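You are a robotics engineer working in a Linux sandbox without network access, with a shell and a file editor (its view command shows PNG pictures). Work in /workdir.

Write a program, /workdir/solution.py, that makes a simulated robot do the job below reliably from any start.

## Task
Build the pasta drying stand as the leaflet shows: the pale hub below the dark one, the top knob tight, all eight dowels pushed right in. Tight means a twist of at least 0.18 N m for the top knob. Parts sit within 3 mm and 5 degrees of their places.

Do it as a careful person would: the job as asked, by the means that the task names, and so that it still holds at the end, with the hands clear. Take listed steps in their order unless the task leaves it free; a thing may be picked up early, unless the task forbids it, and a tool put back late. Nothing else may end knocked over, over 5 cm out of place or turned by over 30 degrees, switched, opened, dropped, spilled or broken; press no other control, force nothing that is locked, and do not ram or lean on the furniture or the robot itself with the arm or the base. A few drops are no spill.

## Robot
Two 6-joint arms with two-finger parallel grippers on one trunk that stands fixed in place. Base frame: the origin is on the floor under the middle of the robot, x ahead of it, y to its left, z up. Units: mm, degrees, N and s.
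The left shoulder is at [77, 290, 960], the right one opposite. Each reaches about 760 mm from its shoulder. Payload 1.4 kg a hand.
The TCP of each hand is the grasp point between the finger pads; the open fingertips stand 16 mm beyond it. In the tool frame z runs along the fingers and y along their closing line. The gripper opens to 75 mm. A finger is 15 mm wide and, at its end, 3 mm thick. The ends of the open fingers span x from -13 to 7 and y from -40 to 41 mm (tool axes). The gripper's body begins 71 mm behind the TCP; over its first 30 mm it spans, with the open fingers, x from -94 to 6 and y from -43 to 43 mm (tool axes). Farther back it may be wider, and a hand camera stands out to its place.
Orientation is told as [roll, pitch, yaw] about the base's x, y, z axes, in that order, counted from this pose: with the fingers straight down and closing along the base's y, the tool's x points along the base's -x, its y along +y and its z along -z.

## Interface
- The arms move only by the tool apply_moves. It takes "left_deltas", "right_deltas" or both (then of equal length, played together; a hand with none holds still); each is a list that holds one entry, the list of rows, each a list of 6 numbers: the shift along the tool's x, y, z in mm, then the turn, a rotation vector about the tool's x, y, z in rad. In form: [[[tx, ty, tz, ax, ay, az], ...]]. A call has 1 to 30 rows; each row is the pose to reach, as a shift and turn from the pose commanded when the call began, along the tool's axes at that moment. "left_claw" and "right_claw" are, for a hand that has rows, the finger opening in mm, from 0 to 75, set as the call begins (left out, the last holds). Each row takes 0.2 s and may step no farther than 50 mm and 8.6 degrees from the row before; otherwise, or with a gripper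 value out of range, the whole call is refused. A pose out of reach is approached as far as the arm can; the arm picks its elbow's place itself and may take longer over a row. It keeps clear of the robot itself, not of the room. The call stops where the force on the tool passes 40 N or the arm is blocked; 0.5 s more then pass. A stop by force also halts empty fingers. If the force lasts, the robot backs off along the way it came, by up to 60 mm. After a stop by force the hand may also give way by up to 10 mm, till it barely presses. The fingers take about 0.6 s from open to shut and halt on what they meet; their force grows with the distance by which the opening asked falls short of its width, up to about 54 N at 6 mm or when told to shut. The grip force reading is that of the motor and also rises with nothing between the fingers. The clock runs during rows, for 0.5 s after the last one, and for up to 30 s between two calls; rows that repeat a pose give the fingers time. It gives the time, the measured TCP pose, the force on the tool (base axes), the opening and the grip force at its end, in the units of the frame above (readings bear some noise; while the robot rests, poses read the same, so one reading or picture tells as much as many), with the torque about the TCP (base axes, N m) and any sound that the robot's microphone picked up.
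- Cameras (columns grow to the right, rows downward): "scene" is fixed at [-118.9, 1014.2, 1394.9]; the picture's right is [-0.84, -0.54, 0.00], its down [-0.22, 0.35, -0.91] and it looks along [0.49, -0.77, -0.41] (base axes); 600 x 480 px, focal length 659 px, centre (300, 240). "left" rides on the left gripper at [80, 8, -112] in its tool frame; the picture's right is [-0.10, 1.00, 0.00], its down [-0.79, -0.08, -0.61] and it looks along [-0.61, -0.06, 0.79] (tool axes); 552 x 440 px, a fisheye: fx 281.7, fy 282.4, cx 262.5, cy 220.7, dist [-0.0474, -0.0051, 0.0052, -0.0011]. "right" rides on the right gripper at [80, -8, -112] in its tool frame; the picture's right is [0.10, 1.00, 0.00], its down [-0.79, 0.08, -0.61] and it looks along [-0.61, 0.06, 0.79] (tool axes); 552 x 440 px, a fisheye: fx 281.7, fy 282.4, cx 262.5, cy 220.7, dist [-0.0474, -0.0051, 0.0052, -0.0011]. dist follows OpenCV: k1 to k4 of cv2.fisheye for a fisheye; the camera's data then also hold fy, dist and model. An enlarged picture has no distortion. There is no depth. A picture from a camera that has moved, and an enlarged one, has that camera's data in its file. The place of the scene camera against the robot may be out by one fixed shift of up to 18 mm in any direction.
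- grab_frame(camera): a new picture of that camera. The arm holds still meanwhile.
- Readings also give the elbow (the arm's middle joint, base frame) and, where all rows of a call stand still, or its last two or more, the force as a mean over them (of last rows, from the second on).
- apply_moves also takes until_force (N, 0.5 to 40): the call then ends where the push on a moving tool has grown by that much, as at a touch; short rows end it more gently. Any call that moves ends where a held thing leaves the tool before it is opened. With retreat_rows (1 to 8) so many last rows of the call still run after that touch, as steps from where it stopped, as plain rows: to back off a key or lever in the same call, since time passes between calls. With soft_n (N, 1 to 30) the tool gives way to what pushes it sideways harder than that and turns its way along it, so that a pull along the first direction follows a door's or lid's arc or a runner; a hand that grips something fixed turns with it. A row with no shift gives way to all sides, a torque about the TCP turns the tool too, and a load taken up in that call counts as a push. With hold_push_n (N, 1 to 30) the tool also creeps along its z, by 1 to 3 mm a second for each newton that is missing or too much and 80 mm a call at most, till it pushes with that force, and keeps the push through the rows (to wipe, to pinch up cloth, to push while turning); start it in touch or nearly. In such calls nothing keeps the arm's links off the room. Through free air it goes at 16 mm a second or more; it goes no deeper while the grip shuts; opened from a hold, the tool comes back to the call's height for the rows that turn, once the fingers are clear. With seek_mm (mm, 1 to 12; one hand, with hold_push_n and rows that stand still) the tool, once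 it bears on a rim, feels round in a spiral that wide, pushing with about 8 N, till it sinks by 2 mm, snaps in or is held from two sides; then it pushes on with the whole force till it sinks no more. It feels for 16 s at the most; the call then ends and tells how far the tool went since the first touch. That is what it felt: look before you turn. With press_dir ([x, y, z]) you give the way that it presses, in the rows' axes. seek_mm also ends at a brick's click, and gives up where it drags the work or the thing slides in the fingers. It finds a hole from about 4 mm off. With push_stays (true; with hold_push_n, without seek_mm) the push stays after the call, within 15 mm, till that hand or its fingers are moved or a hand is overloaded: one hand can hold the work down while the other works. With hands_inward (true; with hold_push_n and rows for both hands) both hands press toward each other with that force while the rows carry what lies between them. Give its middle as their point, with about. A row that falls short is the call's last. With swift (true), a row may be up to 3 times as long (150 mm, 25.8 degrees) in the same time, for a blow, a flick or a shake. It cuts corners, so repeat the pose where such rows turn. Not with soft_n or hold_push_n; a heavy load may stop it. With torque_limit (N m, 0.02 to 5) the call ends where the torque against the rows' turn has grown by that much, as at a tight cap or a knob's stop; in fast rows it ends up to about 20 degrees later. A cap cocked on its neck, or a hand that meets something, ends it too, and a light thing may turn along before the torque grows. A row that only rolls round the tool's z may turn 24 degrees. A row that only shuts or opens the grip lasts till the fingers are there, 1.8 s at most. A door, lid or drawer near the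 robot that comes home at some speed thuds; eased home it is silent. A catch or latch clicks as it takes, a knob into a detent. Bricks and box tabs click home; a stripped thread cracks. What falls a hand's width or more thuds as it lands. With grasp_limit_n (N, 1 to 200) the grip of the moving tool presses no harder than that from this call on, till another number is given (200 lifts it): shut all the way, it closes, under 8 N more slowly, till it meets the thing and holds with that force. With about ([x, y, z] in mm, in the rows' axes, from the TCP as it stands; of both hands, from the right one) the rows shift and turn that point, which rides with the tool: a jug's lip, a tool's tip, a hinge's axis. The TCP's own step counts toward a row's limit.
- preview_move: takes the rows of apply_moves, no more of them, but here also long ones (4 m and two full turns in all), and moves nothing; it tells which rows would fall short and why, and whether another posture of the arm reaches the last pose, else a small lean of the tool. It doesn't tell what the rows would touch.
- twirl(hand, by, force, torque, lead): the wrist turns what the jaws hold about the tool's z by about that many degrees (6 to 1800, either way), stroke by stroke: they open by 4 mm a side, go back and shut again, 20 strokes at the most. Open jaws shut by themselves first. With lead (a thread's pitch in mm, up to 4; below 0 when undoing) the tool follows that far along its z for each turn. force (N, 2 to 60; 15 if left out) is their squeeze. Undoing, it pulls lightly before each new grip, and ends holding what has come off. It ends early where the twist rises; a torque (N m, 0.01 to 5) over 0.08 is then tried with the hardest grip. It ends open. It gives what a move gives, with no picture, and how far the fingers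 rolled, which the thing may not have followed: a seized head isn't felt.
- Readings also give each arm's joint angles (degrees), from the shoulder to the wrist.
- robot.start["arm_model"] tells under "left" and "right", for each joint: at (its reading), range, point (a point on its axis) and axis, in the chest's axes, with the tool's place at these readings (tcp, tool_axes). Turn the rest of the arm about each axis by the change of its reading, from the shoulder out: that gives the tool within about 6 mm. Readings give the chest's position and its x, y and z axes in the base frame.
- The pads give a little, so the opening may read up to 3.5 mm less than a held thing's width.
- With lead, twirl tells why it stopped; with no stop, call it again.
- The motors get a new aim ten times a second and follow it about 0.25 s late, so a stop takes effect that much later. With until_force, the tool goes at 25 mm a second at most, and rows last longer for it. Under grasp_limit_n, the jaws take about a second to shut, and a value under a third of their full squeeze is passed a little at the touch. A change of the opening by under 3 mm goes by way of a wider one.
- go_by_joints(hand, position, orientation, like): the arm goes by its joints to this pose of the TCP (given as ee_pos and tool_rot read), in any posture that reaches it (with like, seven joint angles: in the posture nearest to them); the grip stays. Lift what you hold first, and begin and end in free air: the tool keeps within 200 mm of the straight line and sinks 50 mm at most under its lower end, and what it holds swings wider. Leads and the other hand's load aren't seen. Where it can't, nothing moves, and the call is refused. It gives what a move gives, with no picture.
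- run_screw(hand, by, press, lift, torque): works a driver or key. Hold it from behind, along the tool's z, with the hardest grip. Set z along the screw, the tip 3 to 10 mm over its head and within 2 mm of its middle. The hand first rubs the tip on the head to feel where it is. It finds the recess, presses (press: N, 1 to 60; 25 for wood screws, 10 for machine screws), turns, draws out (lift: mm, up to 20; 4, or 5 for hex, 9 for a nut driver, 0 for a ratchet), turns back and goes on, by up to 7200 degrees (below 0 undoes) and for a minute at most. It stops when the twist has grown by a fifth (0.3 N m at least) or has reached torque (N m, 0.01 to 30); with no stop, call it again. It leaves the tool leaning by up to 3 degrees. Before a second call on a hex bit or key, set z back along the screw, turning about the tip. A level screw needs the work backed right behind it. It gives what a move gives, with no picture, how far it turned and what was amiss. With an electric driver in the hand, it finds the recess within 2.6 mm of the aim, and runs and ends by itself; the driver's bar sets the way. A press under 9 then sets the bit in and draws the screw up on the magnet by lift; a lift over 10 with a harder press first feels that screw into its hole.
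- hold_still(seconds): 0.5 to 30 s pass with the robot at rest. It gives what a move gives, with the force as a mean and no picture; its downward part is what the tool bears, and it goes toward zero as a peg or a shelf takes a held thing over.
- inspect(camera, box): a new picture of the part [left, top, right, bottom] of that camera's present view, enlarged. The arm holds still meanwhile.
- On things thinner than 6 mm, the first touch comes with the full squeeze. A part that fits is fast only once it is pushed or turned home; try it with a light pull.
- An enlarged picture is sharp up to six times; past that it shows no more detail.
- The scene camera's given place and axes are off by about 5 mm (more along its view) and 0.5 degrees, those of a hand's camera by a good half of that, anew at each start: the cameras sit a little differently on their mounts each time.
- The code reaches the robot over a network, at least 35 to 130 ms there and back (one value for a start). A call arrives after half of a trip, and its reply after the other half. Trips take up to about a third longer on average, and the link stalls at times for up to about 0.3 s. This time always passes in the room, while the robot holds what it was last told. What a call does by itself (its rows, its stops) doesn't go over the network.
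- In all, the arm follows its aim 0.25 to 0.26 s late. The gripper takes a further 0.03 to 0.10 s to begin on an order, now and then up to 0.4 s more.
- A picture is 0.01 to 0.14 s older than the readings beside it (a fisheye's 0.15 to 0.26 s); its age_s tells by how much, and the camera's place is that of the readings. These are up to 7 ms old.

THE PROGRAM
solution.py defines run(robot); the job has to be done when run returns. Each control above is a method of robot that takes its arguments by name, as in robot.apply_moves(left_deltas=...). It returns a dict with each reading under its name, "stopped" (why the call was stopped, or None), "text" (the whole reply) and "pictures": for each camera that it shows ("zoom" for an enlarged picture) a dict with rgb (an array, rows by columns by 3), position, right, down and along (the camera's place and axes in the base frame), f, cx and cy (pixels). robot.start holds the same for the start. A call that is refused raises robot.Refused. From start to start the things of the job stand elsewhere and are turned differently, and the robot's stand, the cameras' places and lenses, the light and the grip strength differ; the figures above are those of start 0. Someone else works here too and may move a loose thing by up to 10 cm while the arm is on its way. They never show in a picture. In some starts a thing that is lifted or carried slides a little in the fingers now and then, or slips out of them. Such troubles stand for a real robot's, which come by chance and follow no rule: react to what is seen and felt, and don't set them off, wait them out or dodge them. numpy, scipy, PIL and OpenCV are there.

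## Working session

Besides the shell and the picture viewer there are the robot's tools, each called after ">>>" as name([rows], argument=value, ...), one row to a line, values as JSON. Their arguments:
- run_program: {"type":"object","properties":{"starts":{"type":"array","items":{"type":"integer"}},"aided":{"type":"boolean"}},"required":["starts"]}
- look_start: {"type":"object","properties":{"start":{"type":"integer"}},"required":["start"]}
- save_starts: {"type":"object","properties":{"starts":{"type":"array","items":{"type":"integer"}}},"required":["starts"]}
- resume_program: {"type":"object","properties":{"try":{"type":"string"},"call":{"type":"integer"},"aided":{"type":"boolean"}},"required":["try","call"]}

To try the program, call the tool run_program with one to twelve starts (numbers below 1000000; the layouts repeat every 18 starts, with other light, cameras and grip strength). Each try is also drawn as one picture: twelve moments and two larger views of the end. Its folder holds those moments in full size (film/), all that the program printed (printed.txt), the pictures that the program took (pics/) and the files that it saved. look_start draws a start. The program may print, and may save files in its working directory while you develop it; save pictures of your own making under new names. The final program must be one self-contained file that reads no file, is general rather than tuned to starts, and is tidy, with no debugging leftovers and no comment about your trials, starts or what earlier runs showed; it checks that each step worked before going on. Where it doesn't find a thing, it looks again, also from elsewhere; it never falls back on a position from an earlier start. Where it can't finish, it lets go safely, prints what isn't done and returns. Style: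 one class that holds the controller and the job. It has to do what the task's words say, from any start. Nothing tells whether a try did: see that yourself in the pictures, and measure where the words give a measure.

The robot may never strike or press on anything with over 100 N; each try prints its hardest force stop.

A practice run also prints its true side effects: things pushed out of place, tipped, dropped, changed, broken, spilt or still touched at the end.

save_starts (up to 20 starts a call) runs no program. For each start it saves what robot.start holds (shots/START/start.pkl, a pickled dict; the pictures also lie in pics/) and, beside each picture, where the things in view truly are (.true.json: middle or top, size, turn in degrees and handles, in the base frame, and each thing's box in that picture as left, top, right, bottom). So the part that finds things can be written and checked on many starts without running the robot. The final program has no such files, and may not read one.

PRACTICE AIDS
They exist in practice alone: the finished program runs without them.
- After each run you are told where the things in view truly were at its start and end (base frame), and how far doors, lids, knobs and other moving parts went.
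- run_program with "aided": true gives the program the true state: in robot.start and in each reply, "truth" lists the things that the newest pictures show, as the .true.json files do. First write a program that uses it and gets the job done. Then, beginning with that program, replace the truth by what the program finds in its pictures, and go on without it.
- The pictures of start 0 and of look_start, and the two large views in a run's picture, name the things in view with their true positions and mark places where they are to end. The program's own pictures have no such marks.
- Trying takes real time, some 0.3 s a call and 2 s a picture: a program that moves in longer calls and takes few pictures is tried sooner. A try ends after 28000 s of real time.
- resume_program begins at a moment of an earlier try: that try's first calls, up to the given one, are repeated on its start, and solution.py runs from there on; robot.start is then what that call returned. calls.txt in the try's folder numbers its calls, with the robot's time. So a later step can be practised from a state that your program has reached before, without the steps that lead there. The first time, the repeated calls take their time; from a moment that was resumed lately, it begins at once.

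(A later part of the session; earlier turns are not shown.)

```bash
cd /workdir && cmp solution.py old/final2.py && echo same && wc -l solution.py && python3 -m py_compile solution.py && echo ok && ls runs | tail -12
```

```text
same
2513 solution.py
ok
039_start18
039_start19
039_start22
039_start27
040_start37
040_start40
040_start43
040_start45
041_start44
041_start57
041_start64
041_start66
```

>>> run_program(starts=[54,47,51,49])

```text
start 54: the program ran to its end; ended at 220 s after 151 calls; force stops 1, the hardest at 40 N; side effects: none; picture: runs/042_start54/film.png
truly, at the start (base frame, mm): drilled foot bar middle [567.0, 143.0, 755.0], turned -180.0 degrees; cross bar middle [686.0, -41.0, 755.0], turned -83.0 degrees; post middle [538.0, -225.0, 753.0], turned -91.0 degrees; lifting rod middle [718.0, -283.0, 818.0], turned -176.0 degrees; pale hub middle [396.0, -293.0, 754.0], turned -86.0 degrees; dowel middle [426.0, 359.0, 757.0], turned 165.0 degrees; dowel middle [467.0, 349.0, 757.0], turned 165.0 degrees; dowel middle [508.0, 338.0, 757.0], turned 165.0 degrees; dowel middle [548.0, 328.0, 757.0], turned 165.0 degrees; dark hub middle [485.0, -339.0, 754.0], turned -63.0 degrees; dowel middle [589.0, 317.0, 757.0], turned 165.0 degrees; dowel middle [630.0, 306.0, 757.0], turned 165.0 degrees; dowel middle [670.0, 296.0, 757.0], turned 165.0 degrees; dowel middle [711.0, 285.0, 757.0], turned 165.0 degrees; spacer middle [537.0, -162.0, 760.0], turned 55.0 degrees; cover disc middle [495.0, -442.0, 745.0], turned 15.0 degrees
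truly, at the end (base frame, mm): drilled foot bar middle [462.0, -28.0, 755.0], turned 165.0 degrees; cross bar middle [726.0, -43.0, 755.0], turned -90.0 degrees; post middle [538.0, -225.0, 753.0], turned -91.0 degrees; lifting rod middle [718.0, -283.0, 818.0], turned -176.0 degrees; pale hub middle [396.0, -293.0, 754.0], turned -86.0 degrees; dowel middle [426.0, 359.0, 757.0], turned 165.0 degrees; dowel middle [467.0, 349.0, 757.0], turned 165.0 degrees; dowel middle [508.0, 338.0, 757.0], turned 165.0 degrees; dowel middle [548.0, 328.0, 757.0], turned 165.0 degrees; dark hub middle [485.0, -339.0, 754.0], turned -63.0 degrees; dowel middle [589.0, 317.0, 757.0], turned 165.0 degrees; dowel middle [630.0, 306.0, 757.0], turned 165.0 degrees; dowel middle [670.0, 296.0, 757.0], turned 165.0 degrees; dowel middle [711.0, 285.0, 757.0], turned 165.0 degrees; spacer middle [537.0, -162.0, 760.0], turned 55.0 degrees; cover disc middle [495.0, -442.0, 745.0], turned 15.0 degrees
Trouble: the cross is not between the fingers
Trouble: the cross lies otherwise than it did
Trouble: stopped in row 3 (right hand): the force on the tool passed its limit at 40 N (the readings are from after the stop); the commanded pose is now the measured one
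Trouble: the cross cannot be moved
Trouble: the cross cannot be moved
Trouble: the cross cannot be moved
Trouble: the cross cannot be moved
Trouble: the cross cannot be moved
Trouble: the cross cannot be moved
Trouble: the cross cannot be moved
Trouble: the cross cannot be moved
Trouble: the cross cannot be moved
Giving up: the cross cannot be moved.
Not done: the cross is not fitted; the post is not fitted; the rod is not fitted; the pale is not fitted; the spacer is not fitted; the dark is not fitted; the disc is not fitted; the knob is not fitted; the knob is not tight; the pale hub has only 0 dowels right in; the dark hub has only 0 dowels right in.

start 47: the program ran to its end; ended at 1890 s after 1301 calls; force stops 0; side effects: none; picture: runs/042_start47/film.png
truly, at the start (base frame, mm): drilled foot bar middle [476.0, 99.0, 755.0], turned -59.0 degrees; cross bar middle [595.0, 278.0, 755.0], turned 174.0 degrees; post middle [503.0, -106.0, 753.0], turned -76.0 degrees; lifting rod middle [570.0, -278.0, 818.0], turned 179.0 degrees; pale hub middle [375.0, -232.0, 754.0], turned -169.0 degrees; dowel middle [376.0, 415.0, 757.0], turned 179.0 degrees; dowel middle [418.0, 414.0, 757.0], turned 179.0 degrees; dowel middle [460.0, 414.0, 757.0], turned 179.0 degrees; dowel middle [502.0, 414.0, 757.0], turned 179.0 degrees; dark hub middle [479.0, -227.0, 754.0], turned 8.0 degrees; dowel middle [544.0, 413.0, 757.0], turned 179.0 degrees; dowel middle [586.0, 413.0, 757.0], turned 179.0 degrees; dowel middle [628.0, 412.0, 757.0], turned 179.0 degrees; dowel middle [670.0, 412.0, 757.0], turned 179.0 degrees; spacer middle [543.0, -355.0, 760.0], turned -16.0 degrees; cover disc middle [667.0, -256.0, 745.0], turned 36.0 degrees
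truly, at the end (base frame, mm): drilled foot bar middle [411.0, -20.0, 755.0], turned -84.0 degrees; cross bar middle [411.0, -20.0, 755.0], turned -174.0 degrees; post middle [411.0, -20.0, 894.0], turned 4.0 degrees; lifting rod middle [422.0, -125.0, 815.0], turned -84.0 degrees; pale hub middle [412.0, -20.0, 944.0], turned -85.0 degrees; dowel middle [342.0, 40.0, 940.0], turned 32.0 degrees; dowel middle [352.0, -90.0, 940.0], turned -35.0 degrees; dowel middle [480.0, -81.0, 940.0], turned 53.0 degrees; dowel middle [470.0, 51.0, 940.0], turned 158.0 degrees; dark hub middle [411.0, -20.0, 1012.0], turned 94.0 degrees; dowel middle [503.0, -13.0, 1008.0], turned 100.0 degrees; dowel middle [407.0, 72.0, 1008.0], turned -172.0 degrees; dowel middle [320.0, -25.0, 1007.0], turned -81.0 degrees; dowel middle [418.0, -111.0, 1007.0], turned 21.0 degrees; spacer middle [411.0, -20.0, 978.0], turned 4.0 degrees; cover disc middle [411.0, -20.0, 1031.0], turned 93.0 degrees
Trouble: the foot lies otherwise than it did
The stand is built.

start 51: the program ran to its end; ended at 1977 s after 1363 calls; force stops 0; side effects: none; picture: runs/042_start51/film.png
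truly, at the start (base frame, mm): drilled foot bar middle [364.0, -76.0, 755.0], turned -86.0 degrees; cross bar middle [518.0, -54.0, 755.0], turned -96.0 degrees; post middle [413.0, -257.0, 753.0], turned -95.0 degrees; lifting rod middle [573.0, -334.0, 818.0], turned 142.0 degrees; pale hub middle [293.0, -365.0, 754.0], turned -10.0 degrees; dowel middle [421.0, 171.0, 757.0], turned -167.0 degrees; dowel middle [462.0, 180.0, 757.0], turned -167.0 degrees; dowel middle [503.0, 189.0, 757.0], turned -167.0 degrees; dowel middle [544.0, 198.0, 757.0], turned -167.0 degrees; dark hub middle [401.0, -361.0, 754.0], turned -43.0 degrees; dowel middle [585.0, 208.0, 757.0], turned -167.0 degrees; dowel middle [626.0, 217.0, 757.0], turned -167.0 degrees; dowel middle [667.0, 226.0, 757.0], turned -167.0 degrees; dowel middle [708.0, 235.0, 757.0], turned -167.0 degrees; spacer middle [655.0, -258.0, 760.0], turned 47.0 degrees; cover disc middle [522.0, -492.0, 745.0], turned 34.0 degrees
truly, at the end (base frame, mm): drilled foot bar middle [409.0, -123.0, 755.0], turned -77.0 degrees; cross bar middle [409.0, -123.0, 755.0], turned 13.0 degrees; post middle [409.0, -123.0, 894.0], turned 11.0 degrees; lifting rod middle [433.0, -226.0, 815.0], turned -180.0 degrees; pale hub middle [409.0, -123.0, 944.0], turned -169.0 degrees; dowel middle [333.0, -71.0, 940.0], turned -107.0 degrees; dowel middle [358.0, -200.0, 940.0], turned -16.0 degrees; dowel middle [486.0, -174.0, 940.0], turned 73.0 degrees; dowel middle [460.0, -47.0, 940.0], turned 163.0 degrees; dark hub middle [409.0, -123.0, 1012.0], turned 11.0 degrees; dowel middle [500.0, -107.0, 1008.0], turned -85.0 degrees; dowel middle [393.0, -33.0, 1008.0], turned -169.0 degrees; dowel middle [319.0, -139.0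, 1007.0], turned -79.0 degrees; dowel middle [426.0, -213.0, 1008.0], turned 10.0 degrees; spacer middle [409.0, -123.0, 978.0], turned 101.0 degrees; cover disc middle [409.0, -123.0, 1031.0], turned 100.0 degrees
Trouble: the disc does not go in
The stand is built.

start 49: the program ran to its end; ended at 2412 s after 1787 calls; force stops 1, the hardest at 40 N; side effects: none; picture: runs/042_start49/film.png
truly, at the start (base frame, mm): drilled foot bar middle [515.0, 151.0, 755.0], turned 32.0 degrees; cross bar middle [325.0, 94.0, 755.0], turned 80.0 degrees; post middle [417.0, -107.0, 753.0], turned -91.0 degrees; lifting rod middle [583.0, -283.0, 818.0], turned 150.0 degrees; pale hub middle [312.0, -201.0, 754.0], turned 141.0 degrees; dowel middle [381.0, 412.0, 757.0], turned -169.0 degrees; dowel middle [422.0, 421.0, 757.0], turned -169.0 degrees; dowel middle [464.0, 429.0, 757.0], turned -169.0 degrees; dowel middle [505.0, 437.0, 757.0], turned -169.0 degrees; dark hub middle [451.0, -207.0, 754.0], turned 34.0 degrees; dowel middle [546.0, 445.0, 757.0], turned -169.0 degrees; dowel middle [587.0, 454.0, 757.0], turned -169.0 degrees; dowel middle [628.0, 462.0, 757.0], turned -169.0 degrees; dowel middle [670.0, 470.0, 757.0], turned -169.0 degrees; spacer middle [511.0, -22.0, 760.0], turned -111.0 degrees; cover disc middle [590.0, -32.0, 745.0], turned 155.0 degrees
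truly, at the end (base frame, mm): drilled foot bar middle [425.0, -121.0, 755.0], turned 1.0 degrees; cross bar middle [425.0, -121.0, 755.0], turned 91.0 degrees; post middle [425.0, -121.0, 894.0], turned 0.0 degrees; lifting rod middle [530.0, -119.0, 815.0], turned -119.0 degrees; pale hub middle [425.0, -121.0, 944.0], turned 179.0 degrees; dowel middle [359.0, -185.0, 940.0], turned -28.0 degrees; dowel middle [489.0, -187.0, 940.0], turned -153.0 degrees; dowel middle [489.0, -56.0, 940.0], turned -61.0 degrees; dowel middle [359.0, -56.0, 940.0], turned -129.0 degrees; dark hub middle [425.0, -121.0, 1012.0], turned 179.0 degrees; dowel middle [427.0, -29.0, 1008.0], turned -176.0 degrees; dowel middle [516.0, -124.0, 1008.0], turned -97.0 degrees; dowel middle [333.0, -119.0, 1007.0], turned -74.0 degrees; dowel middle [424.0, -213.0, 1008.0], turned 17.0 degrees; spacer middle [425.0, -121.0, 978.0], turned -1.0 degrees; cover disc middle [425.0, -121.0, 1031.0], turned -91.0 degrees
Trouble: the dowel does not go in
Trouble: the dowel does not go in
Trouble: the dowel does not go in
Trouble: the dowel does not go home
Trouble: the dowel does not go in
Trouble: stopped in row 3 (left hand): the force on the tool passed its limit at 40 N (the readings are from after the stop); the commanded pose is now the measured one
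The stand is built.
```

```bash
cd /workdir && ls runs/042_start54 runs/042_start54/pics | head -150 && cat runs/042_start54/calls.txt | cut -c1-200 | tail -100; ls -la --time-style=full-iso runs/042_start*/film.png runs/041_start*/film.png
```

```text
runs/042_start54:
calls.txt
film
film.png
pics
printed.txt
solution.py

runs/042_start54/pics:
000_left.json
000_left.png
000_right.json
000_right.png
000_scene.json
000_scene.png
004_left.json
004_left.png
005_zoom.json
005_zoom.png
010_right.json
010_right.png
011_zoom.json
011_zoom.png
014_left.json
014_left.png
015_zoom.json
015_zoom.png
017_zoom.json
017_zoom.png
018_zoom.json
018_zoom.png
019_zoom.json
019_zoom.png
023_right.json
023_right.png
024_zoom.json
024_zoom.png
025_zoom.json
025_zoom.png
026_zoom.json
026_zoom.png
027_zoom.json
027_zoom.png
028_zoom.json
028_zoom.png
029_zoom.json
029_zoom.png
033_left.json
033_left.png
034_zoom.json
034_zoom.png
035_zoom.json
035_zoom.png
036_zoom.json
036_zoom.png
040_right.json
040_right.png
041_zoom.json
041_zoom.png
045_left.json
045_left.png
046_zoom.json
046_zoom.png
047_zoom.json
047_zoom.png
048_zoom.json
048_zoom.png
049_zoom.json
049_zoom.png
053_right.json
053_right.png
056_left.json
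056_left.png
060_right.json
060_right.png
064_left.json
064_left.png
069_right.json
069_right.png
073_left.json
073_left.png
074_zoom.json
074_zoom.png
075_zoom.json
075_zoom.png
080_left.json
080_left.png
081_zoom.json
081_zoom.png
086_zoom.json
086_zoom.png
093_left.json
093_left.png
094_zoom.json
094_zoom.png
098_left.json
098_left.png
099_zoom.json
099_zoom.png
100_left.json
100_left.png
101_zoom.json
101_zoom.png
109_left.json
109_left.png
110_zoom.json
110_zoom.png
114_left.json
114_left.png
115_zoom.json
115_zoom.png
119_zoom.json
119_zoom.png
120_left.json
120_left.png
121_zoom.json
121_zoom.png
135_left.json
135_left.png
138_right.json
138_right.png
139_zoom.json
139_zoom.png
140_zoom.json
140_zoom.png
145_left.json
145_left.png
146_zoom.json
146_zoom.png
147_zoom.json
147_zoom.png
148_zoom.json
148_zoom.png
149_zoom.json
149_zoom.png
150_zoom.json
150_zoom.png
155_right.json
155_right.png
156_zoom.json
156_zoom.png
157_zoom.json
157_zoom.png
162_zoom.json
162_zoom.png
163_right.json
163_right.png
164_zoom.json
164_zoom.png
52 48.9 s grab_frame
53 52.6 s apply_moves
54 53.7 s hold_still
55 53.8 s grab_frame
56 59.1 s apply_moves
57 62.3 s apply_moves
58 63.4 s hold_still
59 63.5 s grab_frame
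60 66.6 s apply_moves
61 67.7 s hold_still
62 67.7 s grab_frame
63 68.6 s inspect
64 68.8 s inspect
65 94.7 s apply_moves
66 97.1 s apply_moves
67 98.2 s hold_still
68 98.2 s grab_frame
69 98.8 s inspect
70 100.4 s apply_moves
71 101.6 s apply_moves
72 102.6 s hold_still
73 102.7 s inspect
74 104.0 s apply_moves
75 105.2 s apply_moves
76 106.7 s apply_moves
77 108.3 s apply_moves
78 109.4 s hold_still
79 109.5 s grab_frame
80 110.1 s inspect
81 113.5 s apply_moves
82 114.6 s hold_still
83 114.7 s grab_frame
84 115.7 s inspect
85 115.9 s grab_frame
86 117.0 s inspect
87 118.7 s apply_moves
88 120.7 s apply_moves
89 121.6 s apply_moves
90 122.6 s apply_moves
91 124.2 s apply_moves
92 125.3 s hold_still
93 125.4 s grab_frame
94 126.3 s inspect
95 134.3 s apply_moves
96 135.4 s hold_still
97 135.5 s grab_frame
98 135.9 s inspect
99 137.6 s apply_moves
100 138.9 s apply_moves
101 139.9 s hold_still
102 140.0 s inspect
103 140.3 s grab_frame
104 140.7 s inspect
105 142.0 s apply_moves
106 143.3 s apply_moves
107 144.5 s apply_moves
108 145.7 s apply_moves
109 146.9 s apply_moves
110 147.9 s apply_moves
111 149.7 s apply_moves
112 151.6 s apply_moves
113 157.0 s apply_moves
114 158.1 s hold_still
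115 158.2 s grab_frame
116 162.6 s apply_moves
117 163.7 s hold_still
118 163.8 s grab_frame
119 164.5 s inspect
120 164.9 s inspect
121 168.3 s apply_moves
122 171.3 s apply_moves
123 172.4 s hold_still
124 172.5 s grab_frame
125 174.4 s inspect
126 174.6 s inspect
127 174.8 s inspect
128 174.9 s inspect
129 175.6 s inspect
130 181.3 s apply_moves
131 186.8 s apply_moves
132 187.9 s hold_still
133 187.9 s grab_frame
134 188.7 s inspect
135 189.3 s inspect
136 191.0 s apply_moves
137 192.3 s apply_moves
138 193.4 s hold_still
139 193.4 s inspect
140 193.7 s grab_frame
141 194.0 s inspect
142 195.6 s apply_moves
143 196.8 s apply_moves
144 198.0 s apply_moves
145 199.2 s apply_moves
146 200.2 s apply_moves
147 201.2 s apply_moves
148 202.2 s apply_moves
149 204.1 s apply_moves
150 215.6 s go_by_joints
151 220.2 s apply_moves
-rw-r--r-- 1 agent agent 1263268 1970-01-01 00:00:00.000000000 +0000 runs/041_start44/film.png
-rw-r--r-- 1 agent agent 1322285 1970-01-01 00:00:00.000000000 +0000 runs/041_start57/film.png
-rw-r--r-- 1 agent agent 1288404 1970-01-01 00:00:00.000000000 +0000 runs/041_start64/film.png
-rw-r--r-- 1 agent agent 1261847 1970-01-01 00:00:00.000000000 +0000 runs/041_start66/film.png
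-rw-r--r-- 1 agent agent 1245754 1970-01-01 00:00:00.000000000 +0000 runs/042_start47/film.png
-rw-r--r-- 1 agent agent 1325561 1970-01-01 00:00:00.000000000 +0000 runs/042_start49/film.png
-rw-r--r-- 1 agent agent 1310173 1970-01-01 00:00:00.000000000 +0000 runs/042_start51/film.png
-rw-r--r-- 1 agent agent 1305087 1970-01-01 00:00:00.000000000 +0000 runs/042_start54/film.png
```

View /workdir/runs/042_start54/film.png

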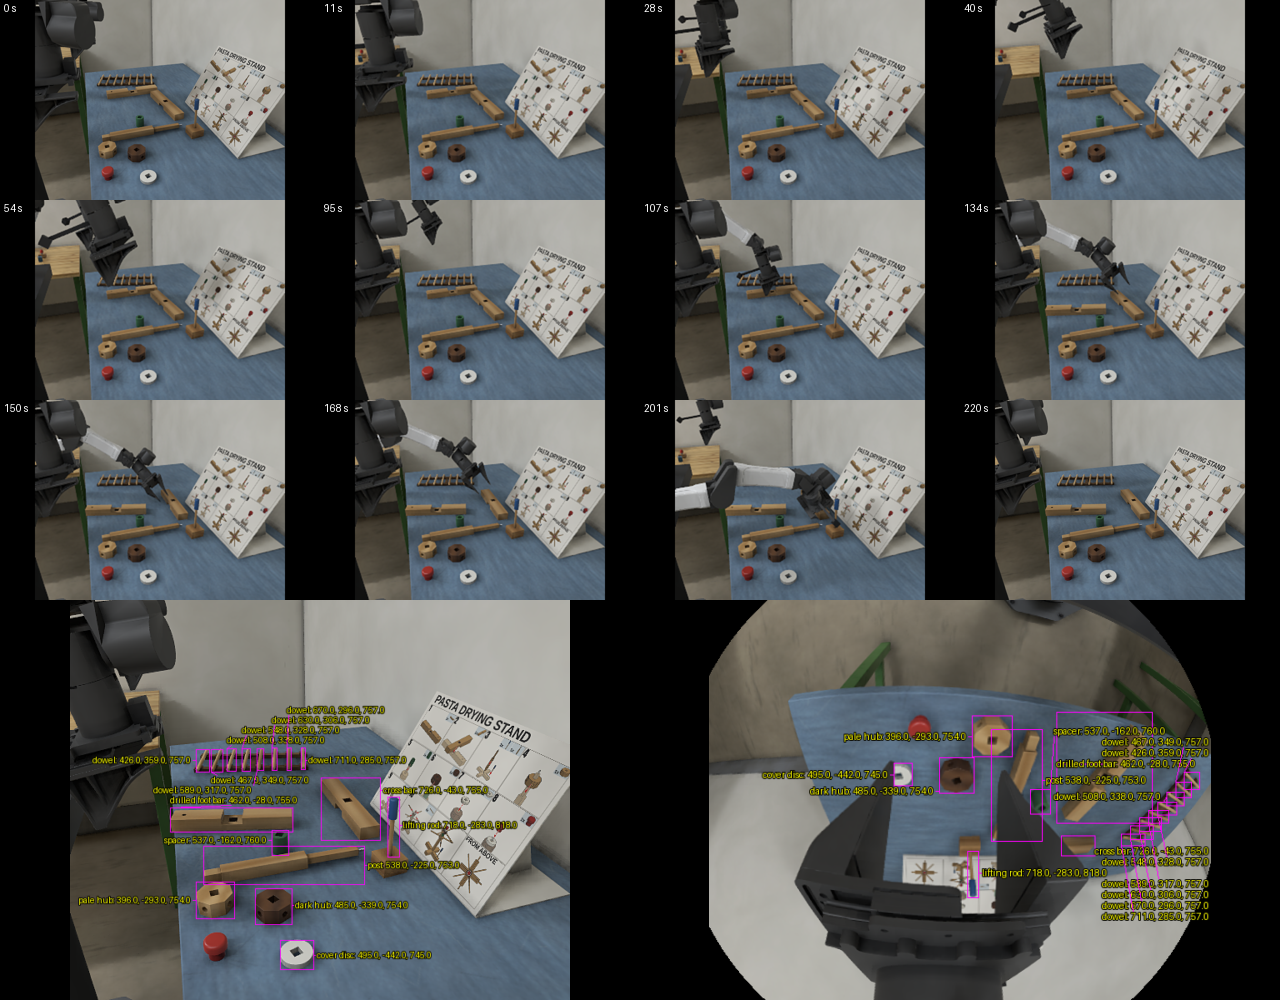

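```bash
cd /workdir && grep -n "def \|^class " solution.py | cut -c1-150
```

```text
23:def pose(rotation, position):
29:def shift(x=0.0, y=0.0, z=0.0):
33:def rot(axis, degrees):
41:def turns(step, stop=360):
45:def inv(m):
50:def carry(m, points):
55:def twist(m):
61:def untwist(v):
66:def adjoint(m):
73:def between(a, b, shares):
78:def apart(a, b):
84:def angle(a, b):
88:def unit(v):
93:def dot(a, b):
97:def grid(*axes):
102:def spread(mm, degrees):
116:def pointing(yaw, tilt, roll=0.0):
121:def links(hand, q):
130:def forward(hand, q):
134:def inverse(hand, tool):
151:def leeway(q):
158:def joint_axes(hand, frames):
163:def joint_slopes(hand, q):
171:def joint_loads(hand, q):
193:def likeness(rgb, colour):
208:def polygon(radius, sides, phase=0.0):
213:def rectangle(width, height):
217:class Shape:
221:    def __init__(self, colour, step=2.0):
225:    def paint(self, colour):
229:    def fill(self, radius, x=0.0, y=0.0, z=0.0):
234:    def add(self, at, centre, tangent, n1, n2, radius, kind):
239:    def line(self, at, a, b, n1, n2, radius, kind):
246:    def hull(self, points, inset=0.0):
252:    def solid(self, outline, z0, z1, at=EYE, inset=0.0):
255:    def prism(self, outline, z0, z1, bevel=0.5, at=EYE, convex=True):
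265:    def circle(self, radius):
269:    def cylinder(self, radius, z0, z1, bevels=(0.4, 0.4)):
278:    def round_hole(self, radius, at):
283:    def square_hole(self, width, at):
289:    def bore(self, width, height):
292:    def outline(self, eye):
312:    def hides(self, points, eye, margin=-0.1):
326:    def middle(self):
329:    def distance(self, points):
334:def bar(notch_up):
343:def hub(colour, phase):
350:def finger(side):
407:class Body:
410:    def __init__(self, name, local=EYE, parent=None):
414:    def world(self):
417:    def chain(self):
420:    def slopes(self):
423:    def nudge(self, step):
427:class Arm(Body):
434:    def __init__(self, hand):
444:    def outlook(self, x, y, z, yaw, tilt):
449:    def first_doubt(self):
456:    def true_pose(self, q):
462:    def joints_for(self, tool):
470:    def slopes(self):
475:    def nudge(self, step):
480:class Belief:
483:    def __init__(self):
486:    def enlist(self, body, doubt):
492:    def save(self):
495:    def load(self, saved):
500:    def slopes(self, body, seen_from=None):
509:    def doubt(self, body, seen_from=None, at=EYE):
514:    def loosen(self, body, doubt, at=EYE):
518:    def reset(self, body, parent, local, doubt):
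523:    def hang(self, body, parent):
530:    def unsettle(self, arm, degrees):
534:    def follow(self, arm, reading, joints):
546:    def nudge(self, step):
551:    def tell(self, body, parent, local, doubt):
559:    def align(self, pairs, blockers):
576:    def fit(self, pairs, blockers, reaches):
601:class Sighting:
604:    def __init__(self, view, body, blockers, reach):
612:    def equations(self, moved, width):
617:    def slack(self):
623:    def met(self):
626:    def share(self, kind=0):
629:    def mark(self):
634:    def weakest(self, outline):
650:def camera_pose(picture):
655:class View:
658:    def __init__(self, picture, camera, gains=np.ones(3)):
666:    def project(self, points):
675:    def slopes(self, points):
679:    def pixels(self, world_points):
682:    def contains(self, pixels, border=2.0):
688:    def level(self, level):
693:    def sample(self, pixels, level=0):
697:    def from_above(self, height):
702:    def white_balance(self):
710:    def edges(self, body, blockers, limit=500):
727:    def measure(self, edges, reach):
761:    def on_table(self, body, blockers):
769:    def bare(self, body, blockers):
780:    def best_shift(self, points, side, colour, expected):
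805:    def spot(self, shape, rest, hidden):
832:    def shadow(self, body, height):
839:def paint(solids, size=(len(MAP_X), len(MAP_Y)), origin=(MAP_X[0], MAP_Y[0])):
848:def footprint(shape, at, *window):
889:class GiveUp(Exception):
893:class Blocked(Exception):
909:def grips(middle, tilts, best_tilt, depths=(6,), headings=range(0, 360, 15), places=(0,), best_place=0,
918:def squared(name, local):
979:class Mating:
984:    def __init__(self, arm, thing, host, seat, mouth, depth):
992:    def frame(self):
996:    def tip_in_hand(self):
999:    def tools(self, states):
1003:    def state(self):
1006:    def resting(self):
1010:    def astray(self):
1013:    def surroundings(self, radius, heights):
1017:    def scene(self):
1025:def placed(side=(0, 0), height=0.0, lean=(0, 0), turn=0.0):
1049:class Job:
1052:    def __init__(self, robot):
1068:    def read(self, reply):
1080:    def other(self, arm):
1083:    def named(self, name):
1086:    def one(self, name):
1089:    def riders(self, body):
1093:    def lacking(self, name):
1096:    def forget(self, body):
1101:    def blockers(self):
1105:    def extent(*bodies):
1108:    def loosen_on_table(self, thing, mm, degrees, leaning=False):
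1115:    def steady(self):
1121:    def wide_view(self, arm):
1130:    def close_view(self, arm, points, margin=12):
1144:    def track(self, views, bodies):
1163:    def keep_up(self, views, bodies):
1175:    def search_stand(self, views, sought, angles, mm):
1188:    def sideways_doubt(self, body, arm):
1192:    def observe(self, arms, points, main, others=()):
1200:    def gauge(self, dowel):
1214:    def look_around(self, arm, names=()):
1229:    def question(self, arm, view, thing):
1238:    def discover(self, arm, view, names):
1258:    def promising(self, arm, view, group):
1275:    def guess(self, name, place):
1280:    def identify(self, arm, view, name, places):
1312:    def chart(self, view):
1319:    def finish_chart(self):
1333:    def load(self, arm):
1338:    def balls(self, arm, q, width, load=()):
1348:    def clearance(self, arm, q, width, load=(), ignore=(), floor=TABLE, other_at=None):
1370:    def route(self, arm, goal, margin):
1375:        def free(a, b):
1414:    def aims(self, arm, q, force=np.zeros(3), at=np.zeros(3)):
1425:    def play(self, arm, aims, claw=None, partner=None, **options):
1447:    def fall_in_step(self, arm):
1457:    def paced(arm, q, pace):
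1468:    def reach(self, arm, tools):
1480:    def try_travel(self, arm, goal, claw=None):
1490:    def travel(self, arm, goal, claw=None):
1495:    def go(self, arm, tool, claw=None):
1498:    def park(self, arm):
1505:    def follow(self, arm, tools, pace=20, force=np.zeros(3), **options):
1513:    def slide(self, arm, tool, pace=20, **options):
1516:    def withdraw(self, arm, distance=40.0):
1527:    def settle(self, arm, tool, at=EYE, within=1.0, rounds=3):
1547:    def press(self, arm, tools, forces, at, shake=1.4, partner=None):
1553:    def relax(self, arm):
1557:    def grip(self, arm, width, force=200):
1562:    def opening(self, thing):
1566:    def rate(self, arm, tools, width, ignore, least=1.0, sway=0.0):
1581:    def picks(self, arm, thing):
1591:    def transfers(self, thing, ways, liking=0.0):
1605:    def fitting(self, thing):
1615:    def settings_down(self, thing, places, liking=0.0):
1619:    def room(self, shape, places, bodies):
1624:    def loose_things(self, *but):
1627:    def standing_things(self):
1631:    def choose_site(self):
1658:    def rehearse(self, site, gone):
1679:    def spare_places(self, thing):
1709:    def handy_places(self, thing, use):
1719:    def lookouts(self, arm, points, shun, other_at):
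1738:    def foot_hold(self, arm, least):
1746:    def round_knob(self, arm, headings, tilt):
1752:    def knob_stroke(self, arm):
1766:    def dowels_in(self, hub):
1769:    def dowel_seat(self, hole, tool):
1783:    def turn_costs(self, holes, tool, angles):
1793:    def knob_tilt(self, arm):
1797:    def knob_hold(self, arm):
1803:    def survey(self, names, near=None, least=0):
1818:    def find(self, name):
1826:    def fills(arm, thing):
1830:    def examine(self, arm, thing):
1847:    def pick(self, arm, thing, grip):
1874:    def check_hold(self, arm):
1884:    def let_go(self, arm, pushing=False):
1891:    def move(self, thing, places, liking=0.0):
1916:    def put_aside(self, thing, use=None):
1919:    def make_room(self, name, place, *but):
1929:    def loosen_stand(self, doubt):
1935:    def see(self, m, touched=True):
1952:    def present(self, m):
1968:    def push(self, m, start, *stages, shake=0.9):
1980:    def drag(self, m, level, side, way, lean, play):
1994:    def drag_ways(self, m):
2003:    def enter(self, m, mirror):
2026:    def aim(self, m):
2035:    def aim_off(self, m):
2045:    def land(self, m, aim, search):
2053:    def push_home(self, m):
2073:    def back_out(self, m):
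2079:    def sits(self, m):
2089:    def push_again(self, m, grip):
2101:    def leave(self, m):
2117:    def reach_knob(self, arm, heading, tilt):
2128:    def knob_heading(self, arm):
2132:    def pinch_knob(self, arm, force):
2137:    def stroke(self, arm, tilt, first, last, limit, pace=40):
2149:    def see_stand(self, arm, doubt=1.0):
2161:    def knob_gap(self, arm):
2170:    def hold_foot(self, arm):
2188:    def on_stud(self, m):
2192:    def leave_knob(self, m):
2200:    def start_thread(self, m):
2212:    def tighten(self):
2240:    def hole_of(self, dowel):
2243:    def empty_holes(self, hub):
2246:    def face_hole(self, holes, tool):
2268:    def dowel_grip(self, dowel):
2273:    def take_dowel(self):
2290:    def dowel_mating(self, dowels, tool):
2300:    def add_dowel(self, hub):
2318:    def unpressed(self):
2322:    def press_dowel(self):
2352:    def first_look(self):
2362:    def lay_foot(self):
2376:    def holder_of(self, name):
2379:    def fit(self, name):
2408:    def recover(self):
2431:    def look_for_fallen(self, m):
2444:    def persist(self, step, *arguments):
2463:    def build(self):
2471:    def add_dowels(self):
2483:    def clear_hands(self):
2492:    def undone(self):
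2503:    def run(self):
2512:def run(robot):
```

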